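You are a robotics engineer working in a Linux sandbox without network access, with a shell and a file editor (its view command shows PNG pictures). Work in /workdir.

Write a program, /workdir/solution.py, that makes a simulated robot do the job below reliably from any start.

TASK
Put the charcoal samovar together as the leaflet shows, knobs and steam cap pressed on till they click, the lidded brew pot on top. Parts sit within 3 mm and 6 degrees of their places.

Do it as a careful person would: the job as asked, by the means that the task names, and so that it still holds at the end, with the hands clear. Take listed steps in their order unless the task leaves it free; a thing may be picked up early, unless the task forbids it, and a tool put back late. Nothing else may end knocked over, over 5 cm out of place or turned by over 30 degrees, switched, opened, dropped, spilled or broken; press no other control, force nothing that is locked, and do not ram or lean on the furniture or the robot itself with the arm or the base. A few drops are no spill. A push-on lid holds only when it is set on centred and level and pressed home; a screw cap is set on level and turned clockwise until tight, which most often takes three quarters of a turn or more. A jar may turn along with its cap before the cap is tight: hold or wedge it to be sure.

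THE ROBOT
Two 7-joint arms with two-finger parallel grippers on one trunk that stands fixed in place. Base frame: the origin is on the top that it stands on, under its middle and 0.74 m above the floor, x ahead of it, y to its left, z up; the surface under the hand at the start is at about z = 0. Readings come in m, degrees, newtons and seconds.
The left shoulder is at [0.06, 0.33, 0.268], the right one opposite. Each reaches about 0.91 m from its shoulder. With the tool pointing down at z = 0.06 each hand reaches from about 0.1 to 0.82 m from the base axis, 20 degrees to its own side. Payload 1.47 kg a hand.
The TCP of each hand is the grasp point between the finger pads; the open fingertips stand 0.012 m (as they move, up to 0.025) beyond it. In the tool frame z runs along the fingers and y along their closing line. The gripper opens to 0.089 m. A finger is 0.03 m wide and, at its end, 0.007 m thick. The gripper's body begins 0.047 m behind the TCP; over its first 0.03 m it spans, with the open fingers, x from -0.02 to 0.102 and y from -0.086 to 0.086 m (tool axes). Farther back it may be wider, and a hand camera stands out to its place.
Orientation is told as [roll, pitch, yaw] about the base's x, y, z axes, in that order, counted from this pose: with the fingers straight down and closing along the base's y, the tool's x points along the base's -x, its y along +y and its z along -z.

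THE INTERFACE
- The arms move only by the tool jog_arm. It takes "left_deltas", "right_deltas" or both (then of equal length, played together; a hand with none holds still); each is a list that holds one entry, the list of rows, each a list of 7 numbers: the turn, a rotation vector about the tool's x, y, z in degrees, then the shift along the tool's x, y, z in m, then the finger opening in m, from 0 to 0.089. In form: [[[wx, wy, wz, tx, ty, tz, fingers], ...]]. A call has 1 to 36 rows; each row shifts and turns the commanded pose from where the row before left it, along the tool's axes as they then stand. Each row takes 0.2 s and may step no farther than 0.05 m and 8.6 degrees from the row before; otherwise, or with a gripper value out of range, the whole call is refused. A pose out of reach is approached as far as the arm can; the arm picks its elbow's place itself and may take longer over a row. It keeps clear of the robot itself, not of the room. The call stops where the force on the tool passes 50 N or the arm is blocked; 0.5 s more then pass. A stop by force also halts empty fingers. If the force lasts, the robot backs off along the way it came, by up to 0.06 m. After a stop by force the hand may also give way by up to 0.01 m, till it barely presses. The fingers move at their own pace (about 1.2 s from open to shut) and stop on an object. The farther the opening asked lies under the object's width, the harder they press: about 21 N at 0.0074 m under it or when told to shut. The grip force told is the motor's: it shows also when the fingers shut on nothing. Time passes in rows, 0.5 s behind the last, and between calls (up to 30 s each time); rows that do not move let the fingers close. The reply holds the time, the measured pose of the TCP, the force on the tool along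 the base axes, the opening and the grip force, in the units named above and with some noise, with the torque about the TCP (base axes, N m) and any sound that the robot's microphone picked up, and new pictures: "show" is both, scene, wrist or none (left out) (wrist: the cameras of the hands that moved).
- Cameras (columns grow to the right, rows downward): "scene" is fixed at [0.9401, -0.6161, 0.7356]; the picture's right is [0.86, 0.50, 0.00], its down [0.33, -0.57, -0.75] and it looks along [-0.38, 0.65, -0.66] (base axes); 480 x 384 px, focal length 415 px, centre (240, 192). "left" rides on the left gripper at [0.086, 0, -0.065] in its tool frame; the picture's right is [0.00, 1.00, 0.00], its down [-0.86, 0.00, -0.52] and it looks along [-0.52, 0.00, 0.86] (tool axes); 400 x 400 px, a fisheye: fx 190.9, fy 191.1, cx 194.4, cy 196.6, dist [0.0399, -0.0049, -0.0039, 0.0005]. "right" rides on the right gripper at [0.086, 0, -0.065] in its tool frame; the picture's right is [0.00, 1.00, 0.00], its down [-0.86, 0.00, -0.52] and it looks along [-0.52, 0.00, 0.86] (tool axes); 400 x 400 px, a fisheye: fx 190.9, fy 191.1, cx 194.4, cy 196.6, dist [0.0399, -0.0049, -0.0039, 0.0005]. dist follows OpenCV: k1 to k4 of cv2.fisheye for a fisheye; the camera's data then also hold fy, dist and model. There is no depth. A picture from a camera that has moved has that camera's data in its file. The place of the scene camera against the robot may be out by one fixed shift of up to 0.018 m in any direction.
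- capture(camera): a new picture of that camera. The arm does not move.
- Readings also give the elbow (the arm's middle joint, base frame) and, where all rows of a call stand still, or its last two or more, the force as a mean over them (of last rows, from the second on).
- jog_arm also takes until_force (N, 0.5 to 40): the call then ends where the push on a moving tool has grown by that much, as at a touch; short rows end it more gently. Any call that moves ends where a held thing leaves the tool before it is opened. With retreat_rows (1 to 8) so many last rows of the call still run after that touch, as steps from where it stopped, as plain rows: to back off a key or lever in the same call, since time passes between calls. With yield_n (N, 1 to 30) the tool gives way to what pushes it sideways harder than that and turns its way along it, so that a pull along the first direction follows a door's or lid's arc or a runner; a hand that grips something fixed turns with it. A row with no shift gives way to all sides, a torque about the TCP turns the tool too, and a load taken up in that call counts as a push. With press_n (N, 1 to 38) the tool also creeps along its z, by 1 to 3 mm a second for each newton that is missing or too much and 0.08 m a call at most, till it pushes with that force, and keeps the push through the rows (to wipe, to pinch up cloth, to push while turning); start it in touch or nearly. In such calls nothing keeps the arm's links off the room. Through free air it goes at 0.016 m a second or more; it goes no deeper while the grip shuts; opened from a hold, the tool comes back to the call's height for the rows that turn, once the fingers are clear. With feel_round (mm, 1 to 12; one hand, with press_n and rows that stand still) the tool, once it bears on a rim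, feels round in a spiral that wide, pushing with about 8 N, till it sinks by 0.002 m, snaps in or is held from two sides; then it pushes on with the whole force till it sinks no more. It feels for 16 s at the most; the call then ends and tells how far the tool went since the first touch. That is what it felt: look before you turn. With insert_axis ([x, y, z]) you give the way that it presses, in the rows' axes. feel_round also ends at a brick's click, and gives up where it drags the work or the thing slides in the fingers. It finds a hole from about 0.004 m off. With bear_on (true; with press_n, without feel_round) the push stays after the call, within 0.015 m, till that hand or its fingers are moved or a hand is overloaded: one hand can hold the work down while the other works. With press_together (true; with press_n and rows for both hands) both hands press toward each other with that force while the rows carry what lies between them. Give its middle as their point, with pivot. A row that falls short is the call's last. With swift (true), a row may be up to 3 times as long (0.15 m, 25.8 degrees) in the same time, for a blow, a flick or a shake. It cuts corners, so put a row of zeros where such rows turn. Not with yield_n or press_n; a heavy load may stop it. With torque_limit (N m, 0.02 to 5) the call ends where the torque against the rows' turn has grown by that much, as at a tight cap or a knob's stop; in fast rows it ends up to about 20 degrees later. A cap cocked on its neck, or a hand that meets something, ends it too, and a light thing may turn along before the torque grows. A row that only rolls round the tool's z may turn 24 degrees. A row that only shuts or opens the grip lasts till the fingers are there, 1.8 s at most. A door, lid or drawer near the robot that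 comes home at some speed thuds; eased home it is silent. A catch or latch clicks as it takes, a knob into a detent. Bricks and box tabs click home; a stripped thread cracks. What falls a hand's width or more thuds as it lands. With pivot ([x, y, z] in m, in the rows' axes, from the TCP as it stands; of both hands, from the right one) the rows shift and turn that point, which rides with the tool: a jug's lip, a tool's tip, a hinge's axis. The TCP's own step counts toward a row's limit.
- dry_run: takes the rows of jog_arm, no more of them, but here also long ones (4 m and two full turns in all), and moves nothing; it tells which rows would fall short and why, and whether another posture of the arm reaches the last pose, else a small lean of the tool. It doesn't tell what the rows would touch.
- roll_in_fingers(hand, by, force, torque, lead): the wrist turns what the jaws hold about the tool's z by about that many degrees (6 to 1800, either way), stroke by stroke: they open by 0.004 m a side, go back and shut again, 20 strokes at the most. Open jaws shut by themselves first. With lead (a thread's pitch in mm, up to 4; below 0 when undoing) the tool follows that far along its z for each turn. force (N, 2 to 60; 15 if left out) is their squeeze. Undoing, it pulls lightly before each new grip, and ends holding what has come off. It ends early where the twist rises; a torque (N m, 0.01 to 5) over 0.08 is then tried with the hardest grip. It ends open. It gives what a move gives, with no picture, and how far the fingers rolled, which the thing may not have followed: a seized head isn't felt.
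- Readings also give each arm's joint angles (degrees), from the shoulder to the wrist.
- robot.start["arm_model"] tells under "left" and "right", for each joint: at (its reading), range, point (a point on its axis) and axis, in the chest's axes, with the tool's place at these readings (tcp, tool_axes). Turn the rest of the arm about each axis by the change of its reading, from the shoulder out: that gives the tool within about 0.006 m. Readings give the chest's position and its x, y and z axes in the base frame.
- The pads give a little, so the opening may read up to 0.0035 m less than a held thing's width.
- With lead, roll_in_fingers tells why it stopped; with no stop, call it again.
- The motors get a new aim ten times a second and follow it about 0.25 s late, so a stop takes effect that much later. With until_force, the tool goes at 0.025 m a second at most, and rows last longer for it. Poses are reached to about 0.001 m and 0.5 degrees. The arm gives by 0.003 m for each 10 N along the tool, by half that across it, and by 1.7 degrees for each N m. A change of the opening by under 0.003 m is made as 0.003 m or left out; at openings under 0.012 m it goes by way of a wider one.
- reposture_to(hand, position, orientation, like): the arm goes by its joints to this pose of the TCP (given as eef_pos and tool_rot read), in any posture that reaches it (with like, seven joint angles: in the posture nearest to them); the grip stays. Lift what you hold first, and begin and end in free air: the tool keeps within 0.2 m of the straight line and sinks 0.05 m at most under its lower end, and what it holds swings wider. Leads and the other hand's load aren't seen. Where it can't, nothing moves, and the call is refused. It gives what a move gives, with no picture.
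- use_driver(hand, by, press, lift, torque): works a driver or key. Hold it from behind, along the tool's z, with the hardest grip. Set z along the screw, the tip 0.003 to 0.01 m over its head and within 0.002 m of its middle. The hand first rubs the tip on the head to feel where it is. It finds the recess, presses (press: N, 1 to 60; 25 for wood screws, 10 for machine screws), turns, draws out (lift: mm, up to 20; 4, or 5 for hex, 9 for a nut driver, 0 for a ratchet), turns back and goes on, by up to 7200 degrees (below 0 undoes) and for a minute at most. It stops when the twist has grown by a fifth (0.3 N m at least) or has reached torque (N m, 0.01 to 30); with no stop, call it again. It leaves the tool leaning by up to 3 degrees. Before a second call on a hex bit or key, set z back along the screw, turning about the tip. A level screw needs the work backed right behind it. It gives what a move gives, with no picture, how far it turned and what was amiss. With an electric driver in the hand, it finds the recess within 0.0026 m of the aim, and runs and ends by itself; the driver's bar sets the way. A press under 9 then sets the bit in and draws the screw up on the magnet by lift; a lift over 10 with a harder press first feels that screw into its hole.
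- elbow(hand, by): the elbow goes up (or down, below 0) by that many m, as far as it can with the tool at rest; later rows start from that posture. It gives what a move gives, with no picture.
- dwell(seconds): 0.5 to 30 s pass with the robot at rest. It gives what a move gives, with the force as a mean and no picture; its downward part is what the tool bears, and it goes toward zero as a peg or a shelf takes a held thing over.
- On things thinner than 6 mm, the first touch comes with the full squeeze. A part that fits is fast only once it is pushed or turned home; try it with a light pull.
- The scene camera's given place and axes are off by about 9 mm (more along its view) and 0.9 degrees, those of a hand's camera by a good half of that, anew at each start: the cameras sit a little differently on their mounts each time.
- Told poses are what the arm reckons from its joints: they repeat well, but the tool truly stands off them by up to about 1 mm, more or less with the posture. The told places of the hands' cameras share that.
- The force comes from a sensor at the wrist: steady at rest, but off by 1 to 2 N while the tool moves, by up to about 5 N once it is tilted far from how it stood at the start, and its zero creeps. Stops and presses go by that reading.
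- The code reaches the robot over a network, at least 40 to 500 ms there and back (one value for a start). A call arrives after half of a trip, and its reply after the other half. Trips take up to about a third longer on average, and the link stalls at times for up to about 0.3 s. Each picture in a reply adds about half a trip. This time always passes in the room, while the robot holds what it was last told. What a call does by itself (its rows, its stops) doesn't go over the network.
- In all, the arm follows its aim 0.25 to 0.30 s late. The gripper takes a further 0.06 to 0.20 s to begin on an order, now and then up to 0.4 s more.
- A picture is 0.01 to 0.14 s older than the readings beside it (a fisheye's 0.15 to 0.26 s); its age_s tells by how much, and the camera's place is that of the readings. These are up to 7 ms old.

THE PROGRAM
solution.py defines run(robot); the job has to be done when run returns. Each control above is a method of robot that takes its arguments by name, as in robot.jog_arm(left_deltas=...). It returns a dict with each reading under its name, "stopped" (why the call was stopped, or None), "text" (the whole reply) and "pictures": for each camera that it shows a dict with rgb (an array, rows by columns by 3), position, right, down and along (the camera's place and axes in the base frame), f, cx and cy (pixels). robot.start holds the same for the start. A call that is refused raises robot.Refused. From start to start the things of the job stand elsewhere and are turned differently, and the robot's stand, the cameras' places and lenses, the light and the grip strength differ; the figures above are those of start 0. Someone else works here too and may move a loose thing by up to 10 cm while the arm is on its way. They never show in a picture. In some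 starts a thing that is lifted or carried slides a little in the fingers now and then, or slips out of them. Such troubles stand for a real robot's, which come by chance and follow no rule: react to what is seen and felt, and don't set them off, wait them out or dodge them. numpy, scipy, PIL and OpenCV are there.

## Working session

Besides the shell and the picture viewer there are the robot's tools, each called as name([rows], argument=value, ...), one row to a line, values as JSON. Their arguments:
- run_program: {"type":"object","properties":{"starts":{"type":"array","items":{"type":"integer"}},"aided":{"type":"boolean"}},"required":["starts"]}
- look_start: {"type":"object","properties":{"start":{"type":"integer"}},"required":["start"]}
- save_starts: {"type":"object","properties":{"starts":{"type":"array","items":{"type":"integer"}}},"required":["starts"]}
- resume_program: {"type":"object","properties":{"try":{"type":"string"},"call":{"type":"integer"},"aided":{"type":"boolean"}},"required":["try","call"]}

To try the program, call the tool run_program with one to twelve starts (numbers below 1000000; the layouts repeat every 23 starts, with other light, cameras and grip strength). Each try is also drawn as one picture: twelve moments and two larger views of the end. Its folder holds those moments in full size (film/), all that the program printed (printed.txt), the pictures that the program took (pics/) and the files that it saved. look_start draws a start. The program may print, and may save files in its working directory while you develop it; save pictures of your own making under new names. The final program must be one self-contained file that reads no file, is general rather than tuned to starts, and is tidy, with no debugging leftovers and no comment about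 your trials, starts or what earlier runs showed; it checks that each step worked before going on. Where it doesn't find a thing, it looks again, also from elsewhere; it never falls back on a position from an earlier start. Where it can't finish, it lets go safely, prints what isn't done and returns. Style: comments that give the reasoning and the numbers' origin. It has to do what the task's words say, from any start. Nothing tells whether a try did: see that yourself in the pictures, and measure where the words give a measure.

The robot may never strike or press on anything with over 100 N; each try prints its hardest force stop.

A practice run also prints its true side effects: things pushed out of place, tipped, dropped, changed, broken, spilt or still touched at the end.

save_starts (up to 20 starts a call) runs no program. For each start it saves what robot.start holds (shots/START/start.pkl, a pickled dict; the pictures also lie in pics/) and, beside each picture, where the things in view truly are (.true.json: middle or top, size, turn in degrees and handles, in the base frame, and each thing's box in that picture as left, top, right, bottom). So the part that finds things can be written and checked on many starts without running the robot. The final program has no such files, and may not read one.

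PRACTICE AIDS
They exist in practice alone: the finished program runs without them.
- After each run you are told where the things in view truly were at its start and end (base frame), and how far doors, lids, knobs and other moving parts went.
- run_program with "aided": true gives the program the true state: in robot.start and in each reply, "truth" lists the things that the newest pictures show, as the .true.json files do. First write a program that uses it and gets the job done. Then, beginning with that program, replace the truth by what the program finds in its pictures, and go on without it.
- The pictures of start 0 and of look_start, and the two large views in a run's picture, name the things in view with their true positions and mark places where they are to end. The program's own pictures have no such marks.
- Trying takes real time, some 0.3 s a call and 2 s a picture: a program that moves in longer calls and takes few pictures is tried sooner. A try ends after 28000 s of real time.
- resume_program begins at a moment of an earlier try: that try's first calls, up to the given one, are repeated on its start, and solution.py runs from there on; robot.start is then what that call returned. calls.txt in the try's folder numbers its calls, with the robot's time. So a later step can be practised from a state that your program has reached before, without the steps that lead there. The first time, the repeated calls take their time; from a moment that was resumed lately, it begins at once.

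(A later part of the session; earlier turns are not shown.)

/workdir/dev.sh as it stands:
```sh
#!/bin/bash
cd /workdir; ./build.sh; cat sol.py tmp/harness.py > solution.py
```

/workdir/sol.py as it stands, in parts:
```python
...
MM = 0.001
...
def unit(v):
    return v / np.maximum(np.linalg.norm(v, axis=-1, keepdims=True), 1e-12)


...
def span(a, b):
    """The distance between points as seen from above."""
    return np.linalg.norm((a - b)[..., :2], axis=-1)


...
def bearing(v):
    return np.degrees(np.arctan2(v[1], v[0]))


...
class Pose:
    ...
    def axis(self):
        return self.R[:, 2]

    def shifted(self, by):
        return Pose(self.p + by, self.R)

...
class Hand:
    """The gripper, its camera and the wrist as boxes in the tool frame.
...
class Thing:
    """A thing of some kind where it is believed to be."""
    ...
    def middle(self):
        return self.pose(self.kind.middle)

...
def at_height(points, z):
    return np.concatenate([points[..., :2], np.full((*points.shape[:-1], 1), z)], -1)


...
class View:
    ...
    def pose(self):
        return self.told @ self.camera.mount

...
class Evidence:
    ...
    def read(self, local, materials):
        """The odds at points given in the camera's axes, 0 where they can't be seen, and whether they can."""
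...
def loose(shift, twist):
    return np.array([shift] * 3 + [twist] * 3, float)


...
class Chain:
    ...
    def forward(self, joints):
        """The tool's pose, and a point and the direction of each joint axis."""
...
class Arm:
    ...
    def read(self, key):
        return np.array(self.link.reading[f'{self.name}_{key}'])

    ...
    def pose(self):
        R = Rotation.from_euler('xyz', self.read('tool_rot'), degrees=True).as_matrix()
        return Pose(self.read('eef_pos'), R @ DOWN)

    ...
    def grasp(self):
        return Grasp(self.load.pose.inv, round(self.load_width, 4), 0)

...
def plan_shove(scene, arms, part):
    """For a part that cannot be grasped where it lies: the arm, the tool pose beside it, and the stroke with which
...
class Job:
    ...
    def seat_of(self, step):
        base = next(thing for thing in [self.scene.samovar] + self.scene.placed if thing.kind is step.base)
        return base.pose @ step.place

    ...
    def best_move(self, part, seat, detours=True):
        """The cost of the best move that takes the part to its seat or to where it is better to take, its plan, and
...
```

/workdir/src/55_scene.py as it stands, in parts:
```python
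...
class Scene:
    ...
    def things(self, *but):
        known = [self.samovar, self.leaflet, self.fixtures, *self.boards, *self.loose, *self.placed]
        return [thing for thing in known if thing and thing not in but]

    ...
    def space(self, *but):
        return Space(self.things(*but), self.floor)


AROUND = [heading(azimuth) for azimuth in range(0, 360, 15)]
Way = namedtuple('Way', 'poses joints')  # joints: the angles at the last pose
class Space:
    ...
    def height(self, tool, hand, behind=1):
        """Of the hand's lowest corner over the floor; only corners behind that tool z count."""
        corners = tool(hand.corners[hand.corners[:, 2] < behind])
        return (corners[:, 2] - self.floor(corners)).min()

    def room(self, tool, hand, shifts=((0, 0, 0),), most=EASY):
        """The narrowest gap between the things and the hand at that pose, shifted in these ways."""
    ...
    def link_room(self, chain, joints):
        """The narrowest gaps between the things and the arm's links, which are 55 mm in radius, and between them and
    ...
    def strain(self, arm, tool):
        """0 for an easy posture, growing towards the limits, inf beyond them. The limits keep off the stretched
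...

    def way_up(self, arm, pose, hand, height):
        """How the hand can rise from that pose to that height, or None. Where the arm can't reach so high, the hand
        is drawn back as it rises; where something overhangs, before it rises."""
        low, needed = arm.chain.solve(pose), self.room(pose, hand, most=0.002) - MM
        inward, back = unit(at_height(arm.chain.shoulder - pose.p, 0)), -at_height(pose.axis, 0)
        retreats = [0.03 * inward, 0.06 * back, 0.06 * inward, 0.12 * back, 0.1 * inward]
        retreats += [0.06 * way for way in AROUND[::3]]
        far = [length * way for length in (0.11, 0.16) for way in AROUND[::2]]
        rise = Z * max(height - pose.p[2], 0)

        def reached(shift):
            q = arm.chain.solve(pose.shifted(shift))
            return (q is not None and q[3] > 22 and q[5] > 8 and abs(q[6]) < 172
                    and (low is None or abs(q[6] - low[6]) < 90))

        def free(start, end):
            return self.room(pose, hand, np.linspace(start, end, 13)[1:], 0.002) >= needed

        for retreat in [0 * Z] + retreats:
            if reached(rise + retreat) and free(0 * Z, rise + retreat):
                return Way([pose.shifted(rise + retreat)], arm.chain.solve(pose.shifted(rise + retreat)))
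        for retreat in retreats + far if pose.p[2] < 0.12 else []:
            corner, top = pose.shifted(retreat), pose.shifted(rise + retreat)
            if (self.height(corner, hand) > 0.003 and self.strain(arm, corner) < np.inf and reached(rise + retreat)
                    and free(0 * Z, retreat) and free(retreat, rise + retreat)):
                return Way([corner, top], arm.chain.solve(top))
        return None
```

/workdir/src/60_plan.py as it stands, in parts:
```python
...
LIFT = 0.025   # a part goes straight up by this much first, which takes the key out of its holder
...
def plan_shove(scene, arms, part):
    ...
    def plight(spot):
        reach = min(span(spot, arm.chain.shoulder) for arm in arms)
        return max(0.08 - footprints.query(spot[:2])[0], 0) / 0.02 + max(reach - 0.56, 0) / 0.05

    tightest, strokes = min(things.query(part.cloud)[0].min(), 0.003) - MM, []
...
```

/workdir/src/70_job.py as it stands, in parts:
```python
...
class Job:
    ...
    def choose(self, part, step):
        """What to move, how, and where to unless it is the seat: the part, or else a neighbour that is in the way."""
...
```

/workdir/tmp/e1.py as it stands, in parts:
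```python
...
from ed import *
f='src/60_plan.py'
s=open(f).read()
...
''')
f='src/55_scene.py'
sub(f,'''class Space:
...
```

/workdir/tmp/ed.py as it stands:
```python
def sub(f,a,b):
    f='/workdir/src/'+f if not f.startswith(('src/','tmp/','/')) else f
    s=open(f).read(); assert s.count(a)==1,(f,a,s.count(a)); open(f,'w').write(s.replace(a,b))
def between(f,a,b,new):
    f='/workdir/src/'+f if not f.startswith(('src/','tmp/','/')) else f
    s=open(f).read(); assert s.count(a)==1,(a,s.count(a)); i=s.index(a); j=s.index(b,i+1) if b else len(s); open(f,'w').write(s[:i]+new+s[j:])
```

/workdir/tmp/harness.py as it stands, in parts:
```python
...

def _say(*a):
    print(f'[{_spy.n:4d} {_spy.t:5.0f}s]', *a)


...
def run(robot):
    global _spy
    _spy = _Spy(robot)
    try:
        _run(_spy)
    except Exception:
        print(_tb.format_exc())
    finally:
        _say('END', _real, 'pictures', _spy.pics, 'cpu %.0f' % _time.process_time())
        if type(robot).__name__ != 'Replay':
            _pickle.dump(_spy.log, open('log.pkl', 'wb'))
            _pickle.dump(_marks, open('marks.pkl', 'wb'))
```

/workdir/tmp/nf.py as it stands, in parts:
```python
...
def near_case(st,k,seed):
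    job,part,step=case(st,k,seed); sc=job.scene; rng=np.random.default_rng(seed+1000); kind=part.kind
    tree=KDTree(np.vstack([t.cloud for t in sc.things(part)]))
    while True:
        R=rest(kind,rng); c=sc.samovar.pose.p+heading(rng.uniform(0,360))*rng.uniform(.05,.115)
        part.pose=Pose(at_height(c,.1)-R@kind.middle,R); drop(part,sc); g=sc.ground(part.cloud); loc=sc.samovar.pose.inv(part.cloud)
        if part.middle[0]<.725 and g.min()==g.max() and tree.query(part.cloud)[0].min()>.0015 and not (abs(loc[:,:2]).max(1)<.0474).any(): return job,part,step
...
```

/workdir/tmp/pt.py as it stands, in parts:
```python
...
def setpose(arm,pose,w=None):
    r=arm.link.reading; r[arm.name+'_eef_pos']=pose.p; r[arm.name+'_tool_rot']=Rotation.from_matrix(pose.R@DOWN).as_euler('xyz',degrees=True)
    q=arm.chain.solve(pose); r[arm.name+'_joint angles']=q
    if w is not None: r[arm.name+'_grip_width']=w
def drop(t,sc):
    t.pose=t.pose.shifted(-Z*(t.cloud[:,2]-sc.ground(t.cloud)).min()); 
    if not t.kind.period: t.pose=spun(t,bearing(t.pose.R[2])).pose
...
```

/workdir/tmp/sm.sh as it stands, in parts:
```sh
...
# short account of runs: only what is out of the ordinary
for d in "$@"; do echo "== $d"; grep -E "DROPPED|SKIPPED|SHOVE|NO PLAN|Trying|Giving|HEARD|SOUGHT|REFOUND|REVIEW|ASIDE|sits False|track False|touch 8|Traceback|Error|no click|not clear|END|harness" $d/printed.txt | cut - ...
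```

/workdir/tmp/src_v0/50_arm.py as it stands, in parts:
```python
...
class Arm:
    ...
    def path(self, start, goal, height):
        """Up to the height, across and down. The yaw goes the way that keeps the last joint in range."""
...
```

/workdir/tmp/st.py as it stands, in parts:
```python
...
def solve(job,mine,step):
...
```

```bash
cd /workdir && cat > tmp/t1.py <<'EOF'
from nf import *
k,seed=3,6
job,part,step=near_case((seed*7+k)%23,k,seed); sc=job.scene
job.detours=0
part,plan,dest=job.choose(part,step); arm=plan.arm
pick=part.pose@plan.grasp.pose; put=plan.placing.pose@plan.grasp.pose
sc.loose.remove(part); arm.load=Thing(part.kind,plan.grasp.pose.inv); setpose(arm,pick.shifted(Z*LIFT),plan.grasp.width)
goal=put.shifted(Z*(dest.rise+.01)); space=sc.space(); hand=Hand(arm.width,arm.load)
print(sc.samovar.pose.p,arm.pose.p,arm.pose.axis,goal.p,goal.axis,arm.chain.solve(arm.pose),arm.chain.solve(goal))
for h in np.arange(.05,.45,.025):
    u,d=space.way_up(arm,arm.pose,hand,h),space.way_up(arm,goal,hand,h)
    s=f'{h:.3f} '+str(u and ([ (p.p-arm.pose.p).round(2) for p in u.poses],u.joints.round()))+' | '+str(d and ([(p.p-goal.p).round(2) for p in d.poses],d.joints.round()))
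    if u and d:
        r=[]
        for q in np.linspace(u.joints,d.joints,12):
            t=arm.chain.forward(q)[0]; c=t(hand.corners); r.append((round(c[:,2].min()*1e3),round(space.room(t,hand,most=.02)*1e3),round(space.link_room(arm.chain,q)[0]*1e3)))
        s+=str(r)
    print(s)
EOF
./py tmp/t1.py
```

```text
[ 0.47 -0.05  0.  ] [0.42 0.05 0.06] [ 0.5  -0.05 -0.87] [0.47 0.19 0.15] [ 0.71 -0.5  -0.5 ] [ 51.86  19.7    0.   126.94 -59.26  29.19 -71.1 ] [ 69.59  55.33   0.    61.43 -57.04  88.18 120.12]
0.050 ([array([0., 0., 0.])], array([ 52.,  20.,   0., 127., -59.,  29., -71.])) | ([array([0., 0., 0.])], array([ 70.,  55.,   0.,  61., -57.,  88., 120.]))[(25, 18, 55), (30, 12, 51), (36, 14, 54), (43, 17, 64), (46, 17, 61), (43, 20, 59), (39, 20, 56), (34, 20, 53), (31, 20, 50), (31, 20, 47), (35, 20, 44), (45, 20, 36)]
0.075 ([array([0.  , 0.  , 0.02])], array([ 52.,  17.,   0., 127., -56.,  31., -74.])) | ([array([0., 0., 0.])], array([ 70.,  55.,   0.,  61., -57.,  88., 120.]))[(43, 19, 65), (47, 11, 62), (52, 14, 65), (58, 8, 68), (58, 7, 63), (54, 17, 60), (48, 20, 58), (41, 20, 54), (36, 20, 51), (34, 20, 47), (37, 20, 44), (45, 20, 36)]
0.100 ([array([0.  , 0.  , 0.04])], array([ 53.,  14.,   0., 128., -52.,  33., -79.])) | ([array([0., 0., 0.])], array([ 70.,  55.,   0.,  61., -57.,  88., 120.]))[(68, 12, 73), (70, 2, 76), (73, 7, 73), (77, 5, 70), (74, 3, 67), (68, 9, 62), (60, 10, 60), (51, 20, 56), (43, 20, 52), (39, 20, 48), (39, 20, 45), (45, 20, 36)]
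0.125 ([array([0.  , 0.06, 0.07])], array([ 58.,  18.,   0., 116., -44.,  40., -83.])) | ([array([0., 0., 0.])], array([ 70.,  55.,   0.,  61., -57.,  88., 120.]))[(93, 20, 75), (92, 20, 73), (92, 16, 70), (91, 5, 68), (85, 1, 65), (76, 2, 61), (66, 16, 58), (55, 20, 55), (46, 20, 51), (40, 17, 48), (39, 20, 45), (45, 20, 36)]
0.150 ([array([0.  , 0.06, 0.09])], array([ 58.,  16.,   0., 116., -42.,  42., -86.])) | ([array([0., 0., 0.])], array([ 70.,  55.,   0.,  61., -57.,  88., 120.]))[(118, 20, 77), (115, 20, 75), (113, 18, 72), (110, 5, 69), (102, 0, 66), (91, 1, 63), (78, 10, 59), (65, 20, 56), (53, 20, 52), (45, 20, 48), (42, 20, 45), (45, 20, 36)]
0.175 ([array([0.  , 0.06, 0.12])], array([ 59.,  14.,   0., 115., -40.,  45., -89.])) | ([array([0.  , 0.  , 0.02])], array([ 70.,  53.,   0.,  61., -57.,  90., 118.]))[(143, 20, 78), (141, 20, 76), (139, 20, 74), (135, 15, 71), (127, 1, 68), (117, 6, 65), (104, 12, 62), (91, 20, 58), (79, 20, 55), (70, 20, 51), (67, 20, 47), (70, 20, 44)]
0.200 ([array([0.  , 0.06, 0.14])], array([ 59.,  12.,   0., 113., -38.,  48., -92.])) | ([array([0.  , 0.  , 0.05])], array([ 70.,  52.,   0.,  60., -57.,  91., 116.]))[(168, 20, 79), (166, 20, 77), (164, 20, 75), (161, 20, 73), (153, 19, 70), (142, 14, 67), (130, 19, 64), (116, 20, 60), (104, 20, 57), (96, 20, 53), (92, 20, 49), (95, 20, 46)]
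0.225 ([array([0.  , 0.06, 0.17])], array([ 59.,  10.,   0., 111., -36.,  51., -94.])) | ([array([0.  , 0.  , 0.07])], array([ 70.,  51.,   0.,  58., -57.,  93., 114.]))[(193, 20, 80), (191, 20, 78), (189, 20, 76), (187, 20, 74), (179, 20, 71), (168, 20, 69), (155, 20, 65), (142, 20, 62), (130, 20, 58), (121, 20, 55), (117, 20, 51), (120, 20, 48)]
0.250 None | ([array([0. , 0. , 0.1])], array([ 70.,  50.,   0.,  56., -57.,  95., 111.]))
0.275 None | ([array([0.  , 0.  , 0.12])], array([ 70.,  49.,   0.,  54., -57.,  96., 109.]))
0.300 None | ([array([0.  , 0.  , 0.15])], array([ 71.,  49.,   0.,  50., -58.,  99., 106.]))
0.325 None | ([array([0.  , 0.  , 0.17])], array([ 71.,  50.,   0.,  45., -58., 101., 102.]))
0.350 None | ([array([0. , 0. , 0.2])], array([ 71.,  52.,   0.,  38., -59., 104.,  98.]))
0.375 None | ([array([0.  , 0.  , 0.22])], array([ 72.,  59.,   0.,  23., -61., 108.,  91.]))
0.400 None | ([array([-0.02, -0.02,  0.25])], array([ 72.,  43.,   0.,  46., -59., 105.,  98.]))
0.425 None | ([array([-0.02, -0.02,  0.27])], array([ 72.,  46.,   0.,  37., -61., 108.,  93.]))
```

```bash
cd /workdir && cat >> tmp/t1.py <<'EOF'
pose=arm.pose; rise=Z*(.26-pose.p[2])
print([ (t.kind.name,(t.middle-pose.p).round(2)) for t in sc.things() if span(t.middle,pose.p)<.25])
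for L in (.03,.06,.11):
  for way in AROUND[::3]:
    r=L*way; c=pose.shifted(r)
    print(L,way.round(1),'h %.0f'%(space.height(c,hand)*1e3),space.strain(arm,c),'level %.1f'%(1e3*space.room(pose,hand,np.linspace(0*Z,r,13)[1:])),'up %.1f'%(1e3*space.room(pose,hand,np.linspace(r,r+rise,13)[1:])),'slant %.1f'%(1e3*space.room(pose,hand,np.linspace(0*Z,r+rise,25)[1:])))
EOF
./py tmp/t1.py | tail -25; grep -n "BOARD_TOP\b" src/30_things.py | head -3
```

```text
[('samovar', array([ 0.06, -0.1 ,  0.02])), ('leaflet', array([-0.23, -0.08,  0.08])), ('board', array([ 0.13,  0.17, -0.05])), ('ring lid', array([-0.03,  0.11, -0.02])), ('brew pot', array([ 0.16,  0.1 , -0.02])), ('wooden grip', array([ 0.07, -0.18,  0.07])), ('wooden grip', array([ 0.04, -0.01,  0.07])), ('tap key', array([-0.03, -0.11,  0.04]))]
0.03 [1. 0. 0.] h 25 0.18188394818399872 level 0.0 up 0.0 slant 0.0
0.03 [0.7 0.7 0. ] h 25 0.12400624012579312 level 5.5 up 0.0 slant 0.0
0.03 [0. 1. 0.] h 25 0.09148496531120101 level 6.9 up 5.5 slant 0.0
0.03 [-0.7  0.7  0. ] h 25 0.09154537342662462 level 6.7 up 0.0 slant 0.0
0.03 [-1.  0.  0.] h 25 0.11802805973898038 level -2.1 up 0.0 slant 0.0
0.03 [-0.7 -0.7  0. ] h 25 0.1790120996116551 level 0.9 up 0.0 slant 0.0
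0.03 [-0. -1.  0.] h 25 0.22906639879241691 level 0.5 up 0.0 slant 0.0
0.03 [ 0.7 -0.7  0. ] h 25 0.2312386766333696 level 0.0 up 0.0 slant 0.0
0.06 [1. 0. 0.] h 25 0.5638539786117732 level 0.0 up 0.0 slant 0.0
0.06 [0.7 0.7 0. ] h 15 0.09101988215083605 level 0.0 up 0.0 slant 0.0
0.06 [0. 1. 0.] h 15 0.04328782032293597 level 0.0 up 3.6 slant 0.0
0.06 [-0.7  0.7  0. ] h 25 0.04459255801739258 level -0.0 up -3.2 slant 0.0
0.06 [-1.  0.  0.] h 25 0.1333219730131457 level -4.5 up -9.2 slant 0.0
0.06 [-0.7 -0.7  0. ] h 25 0.19869194920016078 level -2.5 up -8.2 slant 0.0
0.06 [-0. -1.  0.] h 25 0.3176830625823327 level 0.0 up 0.0 slant 0.0
0.06 [ 0.7 -0.7  0. ] h 25 0.6337323654062806 level 0.0 up 0.0 slant 0.0
0.11 [1. 0. 0.] h 25 inf level 0.0 up 0.0 slant 0.0
0.11 [0.7 0.7 0. ] h 15 0.03660418182560333 level 0.0 up 0.0 slant 0.0
0.11 [0. 1. 0.] h 15 0.0013926480147837777 level 0.0 up 0.0 slant 8.0
0.11 [-0.7  0.7  0. ] h 15 0.3427817841723349 level -1.8 up -9.2 slant 0.0
0.11 [-1.  0.  0.] h 25 inf level -2.1 up -15.0 slant 0.0
0.11 [-0.7 -0.7  0. ] h 25 inf level -3.5 up -10.1 slant 0.0
0.11 [-0. -1.  0.] h 25 0.5732459710774847 level 0.0 up 0.0 slant 0.0
0.11 [ 0.7 -0.7  0. ] h 25 inf level 0.0 up 0.0 slant 0.0
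136:BOARD_HALF, BOARD_TOP = (120, 145), 10
137:BOARD = Kind('board', [block(WOOD, (-BOARD_HALF[0], -BOARD_HALF[1], 0), (*BOARD_HALF, BOARD_TOP))], 3, period=180)
```

```bash
cd /workdir && cat > tmp/e2.py <<'EOF'
f='src/55_scene.py'
s=open(f).read()
i=s.index('    def way_up(')
s=s[:i]+'''    def way_up(self, arm, pose, hand, height):
        """How the hand can rise from that pose to that height, or None. Where the arm can't reach so high, the hand
        is drawn back as it rises. From under the samovar's belly and fittings it may have to step out first."""
        low, needed = arm.chain.solve(pose), self.room(pose, hand, most=0.002) - MM
        inward, back = unit(at_height(arm.chain.shoulder - pose.p, 0)), -at_height(pose.axis, 0)
        rise = Z * max(height - pose.p[2], 0)
        retreats = [0 * Z, 0.03 * inward, 0.06 * back, 0.06 * inward, 0.12 * back, 0.1 * inward]
        ways = [[rise + retreat] for retreat in retreats + [0.06 * way for way in AROUND[::3]]]
        if pose.p[2] < 0.12:
            ways += [[length * way, length * way + rise] for length in (0.025, 0.05, 0.1, 0.15) for way in AROUND[::2]]

        def free(start, end):
            shifts = np.linspace(start, end, int(np.linalg.norm(end - start) / 0.008) + 2)[1:]
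            return self.room(pose, hand, shifts, 0.002) >= needed

        for shifts in ways:
            *corners, top = poses = [pose.shifted(shift) for shift in shifts]
            q = arm.chain.solve(top)
            if (q is not None and q[3] > 22 and q[5] > 8 and abs(q[6]) < 172
                    and (low is None or abs(q[6] - low[6]) < 90)
                    and all(self.height(corner, hand) > 0.003 and self.strain(arm, corner) < np.inf for corner in corners)
                    and all(free(*leg) for leg in pairwise([0 * Z] + shifts))):
                return Way(poses, q)
        return None
'''
s=s.replace('''            *corners, top = poses = [pose.shifted(shift) for shift in shifts]
            q = arm.chain.solve(top)
''','''            poses = [pose.shifted(shift) for shift in shifts]
            q = arm.chain.solve(poses[-1])
''').replace('''                    and all(self.height(corner, hand) > 0.003 and self.strain(arm, corner) < np.inf for corner in corners)
''','''                    and all(self.height(out, hand) > 0.003 and self.strain(arm, out) < np.inf for out in poses[:-1])
''')
open(f,'w').write(s)
EOF
python3 tmp/e2.py && ./build.sh && (timeout 560 ./py tmp/nf.py 3 0 30 > tmp/nfa.txt 2>&1 &  timeout 560 ./py tmp/nf.py 0,2,4,5,6,8,9,10 0 5 > tmp/nfb.txt 2>&1; wait; cat tmp/nfa.txt tmp/nfb.txt)
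```

```text
FAIL 3 0 L3 flue sam x 0.61 r 88 az 28 local [-38. -79.] tilt 90 STUCK[7s] 13s
OK   3 1 L10 flue sam x 0.51 r 104 az 177 local [-102.  -21.] tilt 90 R>l3.2/w32/40/50/t180 (out2) l0.2/w32/0/0/t180 8s
OK   3 2 L17 flue sam x 0.49 r 112 az 98 local [  -8. -112.] tilt 90 R>l3.3/w32/33/60/t0 l0.2/w32/0/0/t0 19s
OK   3 3 L1 flue sam x 0.60 r 112 az -33 local [ -3. 112.] tilt 90 R>r1.6/w32/40/50/t0 r0.2/w32/0/0/t0 3s
OK   3 4 L8 flue sam x 0.62 r 114 az -158 local [  49. -103.] tilt 90 R>r2.4/w32/30/60/t0 r0.3/w32/0/0/t0 6s
OK   3 5 L15 flue sam x 0.63 r 107 az -33 local [103. -27.] tilt 90 R>r2.4/w32/50/40/t0 r0.3/w32/0/0/t0 5s
OK   3 6 L22 flue sam x 0.47 r 93 az 96 local [-93.   1.] tilt 90 R>r3.9/w32/30/60/t180 (out2) l0.2/w32/0/0/t180 11s
OK   3 7 L6 flue sam x 0.57 r 98 az -153 local [-55. -81.] tilt 90 R>r2.7/w32/40/50/t180 (out2) r0.2/w32/0/0/t180 9s
OK   3 8 L13 flue sam x 0.65 r 113 az -79 local [  26. -110.] tilt 90 R>r1.9/w32/18/10/t90 R>r2.5/w32/30/60/t180 r0.3/w32/10/10/t180 9s
OK   3 9 L20 flue sam x 0.55 r 79 az 101 local [-79.  -7.] tilt 90 R>r3.3/w32/42/50/t180 (out2) l0.2/w32/0/0/t180 8s
OK   3 10 L4 flue sam x 0.56 r 109 az -16 local [ -37. -102.] tilt 90 R>r4.4/w32/40/50/t0 (in2) r0.2/w32/0/0/t0 9s
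OK   3 11 L11 flue sam x 0.50 r 105 az 67 local [ 96. -40.] tilt 90 R>l4.6/w32/33/60/t0 l0.2/w32/0/0/t0 11s
OK   3 12 L18 flue sam x 0.56 r 91 az -138 local [ 12. -90.] tilt 90 R>r3.2/w32/30/60/t0 r0.2/w32/0/0/t0 7s
OK   3 13 L2 flue sam x 0.58 r 107 az -19 local [-107.   -5.] tilt 90 R>r5.3/w32/18/10/t90 (out2) R>r1.9/w32/30/60/t0 r0.2/w32/0/0/t0 13s
OK   3 14 L9 flue sam x 0.61 r 106 az -127 local [ 93. -50.] tilt 90 R>r3.1/w32/33/60/t0 (out2) r0.2/w32/0/0/t0 8s
OK   3 15 L16 flue sam x 0.57 r 90 az -70 local [88. 17.] tilt 90 R>r4.6/w32/33/60/t0 (out2) r0.2/w32/0/0/t0 13s
OK   3 16 L0 flue sam x 0.48 r 105 az 148 local [   1. -105.] tilt 90 R>l3.7/w32/33/60/t180 l0.2/w32/0/0/t180 8s
OK   3 17 L7 flue sam x 0.53 r 110 az 57 local [-108.  -19.] tilt 90 R>l2.5/w32/40/50/t180 (out2) l0.2/w32/0/0/t180 4s
OK   3 18 L14 flue sam x 0.54 r 104 az 83 local [-77.  71.] tilt 90 R>l4.6/w32/33/60/t0 l0.2/w32/0/0/t0 4s
OK   3 19 L21 flue sam x 0.49 r 90 az 21 local [ 16. -88.] tilt 90 R>r3.3/w32/40/50/t0 r0.2/w32/0/0/t0 7s
OK   3 20 L5 flue sam x 0.57 r 106 az -166 local [-86. -61.] tilt 90 R>l3.5/w32/33/57/t6 l0.3/w32/0/0/t0 7s
OK   3 21 L12 flue sam x 0.49 r 98 az 171 local [-75.  62.] tilt 90 R>l3.7/w32/61/30/t180 l0.2/w32/0/0/t180 8s
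OK   3 22 L19 flue sam x 0.59 r 108 az -141 local [-54.  94.] tilt 90 R>r1.9/w32/30/60/t180 r0.2/w32/0/0/t180 4s
OK   3 23 L3 flue sam x 0.61 r 114 az 168 local [105.  46.] tilt 90 R>r3.0/w32/33/60/t180 (out2) r0.2/w32/0/0/t180 17s
OK   3 24 L10 flue sam x 0.51 r 93 az -79 local [ 41. -83.] tilt 90 S>r112/42[20s] R>r2.4/w32/33/60/t180 r0.2/w32/0/0/t180 36s
OK   3 25 L17 flue sam x 0.49 r 76 az 30 local [-72. -23.] tilt 90 R>l4.6/w32/18/10/t90 (out2) R>l2.5/w32/30/60/t0 l0.2/w32/0/0/t0 18s
OK   3 26 L1 flue sam x 0.60 r 112 az -139 local [108. -29.] tilt 90 R>r2.6/w32/42/50/t180 (out2) r0.2/w32/0/0/t180 10s
OK   3 27 L8 flue sam x 0.62 r 89 az 115 local [-78. -43.] tilt 90 R>r3.1/w32/40/50/t0 (out2) l0.3/w32/0/0/t0 7s
OK   3 28 L15 flue sam x 0.63 r 76 az -89 local [ 26. -71.] tilt 90 R>r10.5/w32/20/62/t172 (out2) r0.3/w32/0/0/t180 12s
OK   3 29 L22 flue sam x 0.47 r 105 az 178 local [ -16. -104.] tilt 90 R>r3.1/w32/30/60/t180 r0.2/w32/0/0/t180 6s
FAIL 0 0 L0 wooden grip sam x 0.48 r 95 az -119 local [95.  7.] tilt 90 S>r112/48[6s] S>r37/15[1s] S>r57/30[2s] S>r37/15[2s] S>r37/30[2s] S>r37/15[1s] LOOP 26s
OK   0 1 L7 wooden grip sam x 0.53 r 103 az -98 local [84. 59.] tilt 90 R>r1.0/w18/20/20/t90 r0.4/w18/0/15/t90 2s
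OK   0 2 L14 wooden grip sam x 0.54 r 101 az 94 local [-86.  53.] tilt 90 R>l6.6/w55/50/5/t90 r0.5/w18/0/15/t90 4s
OK   0 3 L21 wooden grip sam x 0.49 r 99 az 81 local [ 94. -33.] tilt 90 R>l5.6/w55/50/5/t90 l0.3/w18/0/15/t90 3s
OK   0 4 L5 wooden grip sam x 0.57 r 111 az -59 local [ 87. -69.] tilt 90 R>r4.9/w55/20/5/t90 l0.7/w18/0/0/t90 3s
OK   2 0 L2 tap key sam x 0.58 r 95 az -119 local [13. 94.] tilt 100 R>l4.3/w18/20/25/t100 R>r9.9/w18/40/60/t0 l0.5/w32/0/0/t0 10s
FAIL 2 1 L9 tap key sam x 0.61 r 75 az -3 local [-8. 74.] tilt 100 S>l37/60[2s] STUCK[5s] 12s
OK   2 2 L16 tap key sam x 0.57 r 101 az 94 local [-100.    9.] tilt 100 S>r112/48[8s] R>r7.8/w18/40/60/t0 r0.5/w32/0/0/t0 15s
OK   2 3 L0 tap key sam x 0.48 r 99 az 81 local [-91. -40.] tilt 100 R>l4.6/w18/50/51/t100 R>l8.9/w18/40/60/t0 l0.5/w32/0/0/t0 9s
OK   2 4 L7 tap key sam x 0.53 r 111 az -59 local [ 31. 106.] tilt 100 R>r2.4/w32/20/20/t100 r3.2/w32/40/60/t0 5s
FAIL 4 0 L4 ring lid sam x 0.56 r 107 az -172 local [ -8. 107.] tilt 180 S>l82/25[13s] S>r57/15[8s] S>l37/15[12s] S>r37/15[9s] S>r57/15[9s] S>l37/15[12s] LOOP 68s
FAIL 4 1 L11 ring lid sam x 0.50 r 104 az 177 local [  6. 104.] tilt 180 S>r82/25[10s] S>l37/30[8s] S>l37/15[7s] S>l37/30[7s] S>l37/15[7s] S>l37/15[6s] LOOP 50s
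FAIL 4 2 L18 ring lid sam x 0.56 r 106 az -55 local [106.   0.] tilt 180 S>r82/42[7s] S>r37/25[8s] S>r37/36[11s] S>l112/25[13s] S>l37/25[12s] S>r37/15[9s] LOOP 68s
OK   4 3 L2 ring lid sam x 0.58 r 112 az -33 local [-110.   23.] tilt 0 R>r1.9/w43/30/30/t0 r0.1/w43/0/0/t0 11s
FAIL 4 4 L9 ring lid sam x 0.61 r 112 az -10 local [  3. 112.] tilt 0 STUCK[2s] 9s
OK   5 0 L5 steam cap sam x 0.57 r 95 az -119 local [-13. -94.] tilt 0 S>l57/48[19s] l0.7/w17/10/10/t0 52s
OK   5 1 L12 steam cap sam x 0.49 r 66 az 125 local [-6. 66.] tilt 180 R>l3.2/w17/30/30/t120 R>l3.9/w17/48/24/t26 l0.4/w17/10/10/t0 22s
OK   5 2 L19 steam cap sam x 0.59 r 101 az 94 local [100.  -9.] tilt 89 R>l6.1/w17/39/24/t26 l0.4/w17/10/10/t0 10s
FAIL 5 3 L3 steam cap sam x 0.61 r 62 az -34 local [-62.  -2.] tilt 180 STUCK[6s] 13s
OK   5 4 L10 steam cap sam x 0.51 r 111 az -59 local [ 79. -78.] tilt 0 r0.4/w17/10/10/t0 2s
OK   6 0 L6 lid knob sam x 0.57 r 95 az -119 local [  0. -95.] tilt 0 S>r37/45[59s] S>r37/60[24s] R>l5.1/w20/20/20/t0 r0.2/w20/0/0/t0 145s
FAIL 6 1 L13 lid knob sam x 0.65 r 75 az -3 local [75. -1.] tilt 84 STUCK[2s] 4s
```

```bash
cd /workdir && cat > tmp/t1.py <<'EOF'
from nf import *
import sol
k,seed=0,0
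job,part,step=near_case((seed*7+k)%23,k,seed); sc=job.scene
job.locate=lambda kind,near:min((p for p in sc.loose if p.kind is kind),key=lambda p:np.linalg.norm(p.middle-near))
print(sc.samovar.pose.p,bearing(sc.samovar.pose.R[:,0]),[(t.kind.name,t.middle.round(2)) for t in sc.loose])
for k in range(4):
    job.detours=k
    m=job.best_move(part,job.seat_of(step)); tr=sol.trapped; sol.trapped=lambda *a:False
    m2=job.best_move(part,job.seat_of(step)); sol.trapped=tr
    print(part.middle.round(3),part.pose.axis.round(2),m[0],m2[0])
    if m[1]: break
    arm,tool,stroke=plan_shove(sc,job.arms,part); part.pose=part.pose.shifted(stroke-.012*unit(stroke))
EOF
(timeout 500 ./py tmp/t1.py > tmp/nfa.txt 2>&1; timeout 400 ./py tmp/pt.py 3 6 9 13 >> tmp/nfa.txt 2>&1 ) & timeout 560 ./py tmp/pt.py 0 1 2 4 5 7 8 > tmp/nfb.txt 2>&1; wait; cat tmp/nfa.txt tmp/nfb.txt
```

```text
[0.48 0.   0.  ] -123.00000000000001 [('flue', array([ 0.61, -0.31,  0.07])), ('ring lid', array([0.46, 0.26, 0.03])), ('tap key', array([ 0.57, -0.39,  0.04])), ('wooden grip', array([ 0.48, -0.22,  0.02])), ('crown', array([0.55, 0.36, 0.03])), ('brew pot', array([0.67, 0.24, 0.04])), ('pot lid', array([0.66, 0.38, 0.02])), ('lid knob', array([ 0.7 , -0.21,  0.01])), ('lid knob', array([ 0.43, -0.33,  0.02])), ('steam cap', array([ 0.61, -0.36,  0.02])), ('wooden grip', array([ 0.43, -0.08,  0.01]))]
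[ 0.43 -0.08  0.01] [-0.99 -0.16  0.  ] inf inf
[ 0.34 -0.03  0.01] [-0.99 -0.16  0.  ] inf inf
[ 0.34 -0.    0.01] [-0.99 -0.16  0.  ] inf inf
[ 0.34 -0.03  0.01] [-0.99 -0.16  0.  ] inf inf
3 OK [ 0.61 -0.05] grip:r0.7/0/15 grip:r2.8/10/10  key:r0.7/20/20 flue:r0.2/0/0  lid:r0.1/0/0 R> cap:r1.8/40/20/t120 R> cap:r4.7/48/24/t26  cap:r0.4/0/0 P10 [19s] knob:r0.1/0/0 P10 knob:r1.8/30/30 P10 rown:l0.1/0/0  pot:l0.1/10/10  lid:l0.3/10/10
6 OK [ 0.57 -0.03] R>grip:r1.6/0/0/t90 grip:r0.4/0/15 grip:r0.7/0/15  key:r0.6/10/10 flue:r0.2/0/0  lid:l0.1/0/0  cap:r0.4/0/0 P10 knob:r0.3/0/0 P10 knob:r0.9/10/10 P10 rown:l0.1/20/0  pot:l0.0/0/0  lid:l0.0/0/0
9 OK [ 0.61 -0.04] grip:r0.6/10/18 grip:r1.9/0/0  key:r0.5/0/0 flue:r0.2/0/0  lid:l0.2/10/10  cap:r0.6/0/0 P10 R>knob:r5.4/37/38/t22 knob:r0.2/0/0 P10 knob:r0.2/0/0 P10 rown:l0.1/0/0  pot:l0.1/0/0  lid:l0.3/10/10
13 OK [ 0.65 -0.02] R>grip:r7.6/10/10/t90E R>grip:l3.9/0/0/t90 grip:l3.4/40/40 grip:r0.7/0/15  key:r0.5/0/0 flue:r0.4/10/10  lid:l0.2/10/10  cap:r0.8/10/10 P10 knob:r0.4/10/10 P10 knob:r0.2/0/0 P10 rown:l0.5/12/20  pot:r0.1/0/0  lid:l0.3/10/10
0 OK [0.48 0.  ] grip:r3.2/10/10 grip:r3.8/30/30  key:r0.5/0/0 flue:r0.2/0/0  lid:l0.1/0/0  cap:r0.4/0/0 P10 knob:r0.2/0/0 P10 R>knob:r3.3/41/25/t15 knob:r0.2/0/0 P10 rown:l0.0/0/0  pot:l0.0/0/0  lid:l0.0/0/0
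1 OK [ 0.6  -0.06] grip:r0.4/0/15 grip:r0.8/0/0  key:r0.5/0/0 R>flue:r1.8/40/50/t180 flue:r0.2/0/0  lid:l0.2/0/0  cap:r0.4/0/0 P10 knob:r0.3/0/0 P10 R>knob:r3.0/44/25/t15 knob:r0.1/0/0 P10 rown:l0.1/0/0  pot:l0.1/0/0  lid:l0.3/10/10
2 OK [0.58 0.03] grip:r1.3/0/15 grip:r2.2/10/10  key:l1.3/17/50 flue:r0.2/0/0  lid:l0.1/0/0  cap:r0.4/0/0 P10 knob:r0.1/0/0 P10 knob:r0.2/0/0 P10 rown:l0.1/23/0  pot:l0.0/0/0  lid:l0.8/15/20
4 OK [0.56 0.07] grip:r2.1/0/0 grip:r0.7/0/15  key:l0.5/0/0 flue:r0.2/0/0  lid:l0.2/0/0  cap:r0.4/0/0 P10 knob:r0.2/0/0 P10 knob:r0.2/0/0 P10 rown:l0.3/16/10  pot:l0.0/0/0  lid:l0.0/0/0
5 OK [0.57 0.09] grip:r0.8/10/10 R>grip:r1.9/0/0/t90E grip:r0.3/0/15  key:r0.5/0/0 flue:r0.4/0/0  lid:l0.1/0/0  cap:r0.8/10/10 P10 R>knob:l3.4/20/23/t120 R>knob:r5.1/43/25/t15 knob:r0.3/0/0 P10 [12s] knob:r0.2/0/0 P10 rown:l0.0/0/0  pot:l0.0/0/0  lid:l0.1/0/0
7 OK [ 0.53 -0.05] R>grip:r4.4/10/10/t90E grip:r0.4/0/15 grip:r3.5/0/0 R> key:r1.1/6/0/t100  key:r3.2/40/60 flue:r0.2/0/0  lid:l0.3/10/10  cap:r0.4/10/10 P10 knob:r0.2/0/0 P10 knob:r0.1/0/0 P10 rown:l0.1/0/0  pot:l0.0/0/0  lid:l0.0/0/0
8 OK [0.62 0.02] grip:r0.4/0/15 grip:r1.3/18/10  key:r0.6/0/0 flue:r0.3/0/0  lid:l0.1/13/0  cap:r0.8/10/10 P10 knob:r0.7/0/0 P10 knob:r0.4/10/10 P10 rown:l0.1/0/0  pot:l0.0/0/0  lid:l0.4/27/10
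```

```bash
cd /workdir && cat > tmp/e3.py <<'EOF'
import sys
sys.path.insert(0,'tmp')
from ed import *
f='src/60_plan.py'
sub(f,'''        reach = min(span(spot, arm.chain.shoulder) for arm in arms)
        return max(0.08 - footprints.query(spot[:2])[0], 0) / 0.02 + max(reach - 0.56, 0) / 0.05
''','''        """Bad places: beside other things, far out, and before the leaflet, which leaves the forearm no room."""
        reach = min(span(spot, arm.chain.shoulder) for arm in arms)
        return (max(0.08 - footprints.query(spot[:2])[0], 0) / 0.02 + max(reach - 0.56, 0) / 0.05
                + max(0.24 - span(spot, scene.leaflet.middle), 0) / 0.025)
''')
EOF
cat > tmp/t2.py <<'EOF'
"""where can a lying grip be taken, between the robot and the samovar?"""
from nf import *
k,seed=0,0
job,part,step=near_case((seed*7+k)%23,k,seed); sc=job.scene; job.detours=0
print(sc.leaflet.middle,sc.samovar.pose.p,[b.pose.p for b in sc.boards])
for x in (.34,.37,.40):
    row=[]
    for y in (-.18,-.12,-.06,0,.06,.12):
        part.pose=part.pose.shifted(at_height(np.array([x,y,0])-part.middle,0)); drop(part,sc)
        row.append('%5.1f/%3.0f'%(job.best_move(part,job.seat_of(step))[0],1e3*span(part.middle,sc.leaflet.middle)))
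    print(x,*row,flush=True)
EOF
python3 tmp/e3.py; ./build.sh; grep -n "def find_leaflet" -A22 src/45_find.py; timeout 500 ./py tmp/t2.py & timeout 500 ./py tmp/nf.py 0:0 3:24 2:2 5:0; wait
```

```text
45:def find_leaflet(evidence, others):
46-    """It stands between the arms and faces away from the robot."""
47-    leaflet = find_standing(LEAFLET, evidence, (0.12, -0.2), (0.36, 0.2), 0.04, range(60, 121, 15))
48-    # Its printed frame makes rival edges, so the fit is begun from several places.
49-    views = [e.view for e in evidence]
50-    fits = [fit(Thing(LEAFLET, leaflet.pose.nudged(np.array([x, y, 0, 0, 0, yaw]))), views, others, level(0.03, 8),
51-                (12, 8, 5, 3, 2)) for x, y, yaw in ((0, 0, 0), (0.01, 0.02, 4), (0.01, -0.02, -4))]
52-    return max(fits, key=lambda thing: support(thing, views, others)[0])
53-
54-
55-def find_boards(evidence, others):
56-    """Wood on wood shows by its edges alone, where a board is some 20 % lighter than the table. The wood in the
57-    pictures is laid flat, and on either side of the robot the rectangle with the clearest such sides is a board."""
58-    cell, views, boards = 0.002, [e.view for e in evidence], []
59-    for side in (-1, 1):
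60-        corner = np.array([0.52 - 0.32, side * 0.27 - 0.32])
61-        points = at_height(lattice(corner, corner + 0.639, cell), BOARD_TOP * MM)
62-        slopes, count = 0, 0
63-        for e in evidence:
64-            odds, seen = e.read(e.pose.inv(points), WOOD)
65-            wood = ndimage.binary_erosion(seen & (odds > -0.3), iterations=2)
66-            flat = tones(sample(e.view.image, e.view.project(points)))[..., 0]
67-            slopes, count = slopes + np.stack(np.gradient(flat, axis=(1, 0))) * wood, count + wood
[ 0.2  -0.03  0.13] [0.48 0.   0.  ] [array([ 0.54, -0.29, -0.  ]), array([ 0.54,  0.31, -0.  ])]
0.34   0.3/205   1.8/166   inf/143   inf/143   0.7/166   0.4/205
OK   0 0 L0 wooden grip sam x 0.48 r 95 az -119 local [95.  7.] tilt 90 S>l82/42[5s] r1.0/w18/10/18/t90 9s
0.37   2.4/227   1.8/192   inf/173   inf/173   3.3/192   1.1/227
0.4   4.2/250   1.0/219   inf/202   inf/202   4.7/219   2.8/250
OK   3 24 L10 flue sam x 0.51 r 93 az -79 local [ 41. -83.] tilt 90 S>r112/42[19s] R>r2.4/w32/33/60/t180 r0.2/w32/0/0/t180 37s
OK   2 2 L16 tap key sam x 0.57 r 101 az 94 local [-100.    9.] tilt 100 S>r82/48[7s] R>r2.4/w32/20/20/t100 R>r5.9/w32/50/50/t0 r0.5/w32/0/0/t0 19s
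OK   5 0 L5 steam cap sam x 0.57 r 95 az -119 local [-13. -94.] tilt 0 S>l57/48[22s] l0.7/w17/10/10/t0 60s
```

```bash
cd /workdir && cat tmp/sm.sh dev.sh; cat > tmp/e4.py <<'EOF'
import sys
sys.path.insert(0,'tmp')
from ed import *
f='tmp/harness.py'
sub(f,'''def _say(*a):
    print(f'[{_spy.n:4d} {_spy.t:5.0f}s]', *a)
''','''_lines, _print = [], print


def _say(*a):
    _lines.append(f'[{_spy.n:4d} {_spy.t:5.0f}s] ' + ' '.join(map(str, a)))


def print(*a):
    _say(*a)
    _print(_lines[-1])
''')
sub(f,'''            _pickle.dump(_spy.log, open('log.pkl', 'wb'))
''','''            open('say.txt', 'w').write('\\n'.join(_lines) + '\\n')
            _pickle.dump(_spy.log, open('log.pkl', 'wb'))
''')
EOF
python3 tmp/e4.py; sed -i 's/printed.txt/say.txt/g' tmp/sm.sh; ./dev.sh; python3 -c "import ast;ast.parse(open('/workdir/solution.py').read())"; awk 'length>120' sol.py; rm -rf tmp/src_034; cp -r src tmp/src_034
```

```text
#!/bin/bash
# short account of runs: only what is out of the ordinary
for d in "$@"; do echo "== $d"; grep -E "DROPPED|SKIPPED|SHOVE|NO PLAN|Trying|Giving|HEARD|SOUGHT|REFOUND|REVIEW|ASIDE|sits False|track False|touch 8|Traceback|Error|no click|not clear|END|harness" $d/printed.txt | cut -c1-150 | awk '/HEARD snap/{n++; next} {print} END{print "snaps", n}'; done
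#!/bin/bash
cd /workdir; ./build.sh; cat sol.py tmp/harness.py > solution.py
```

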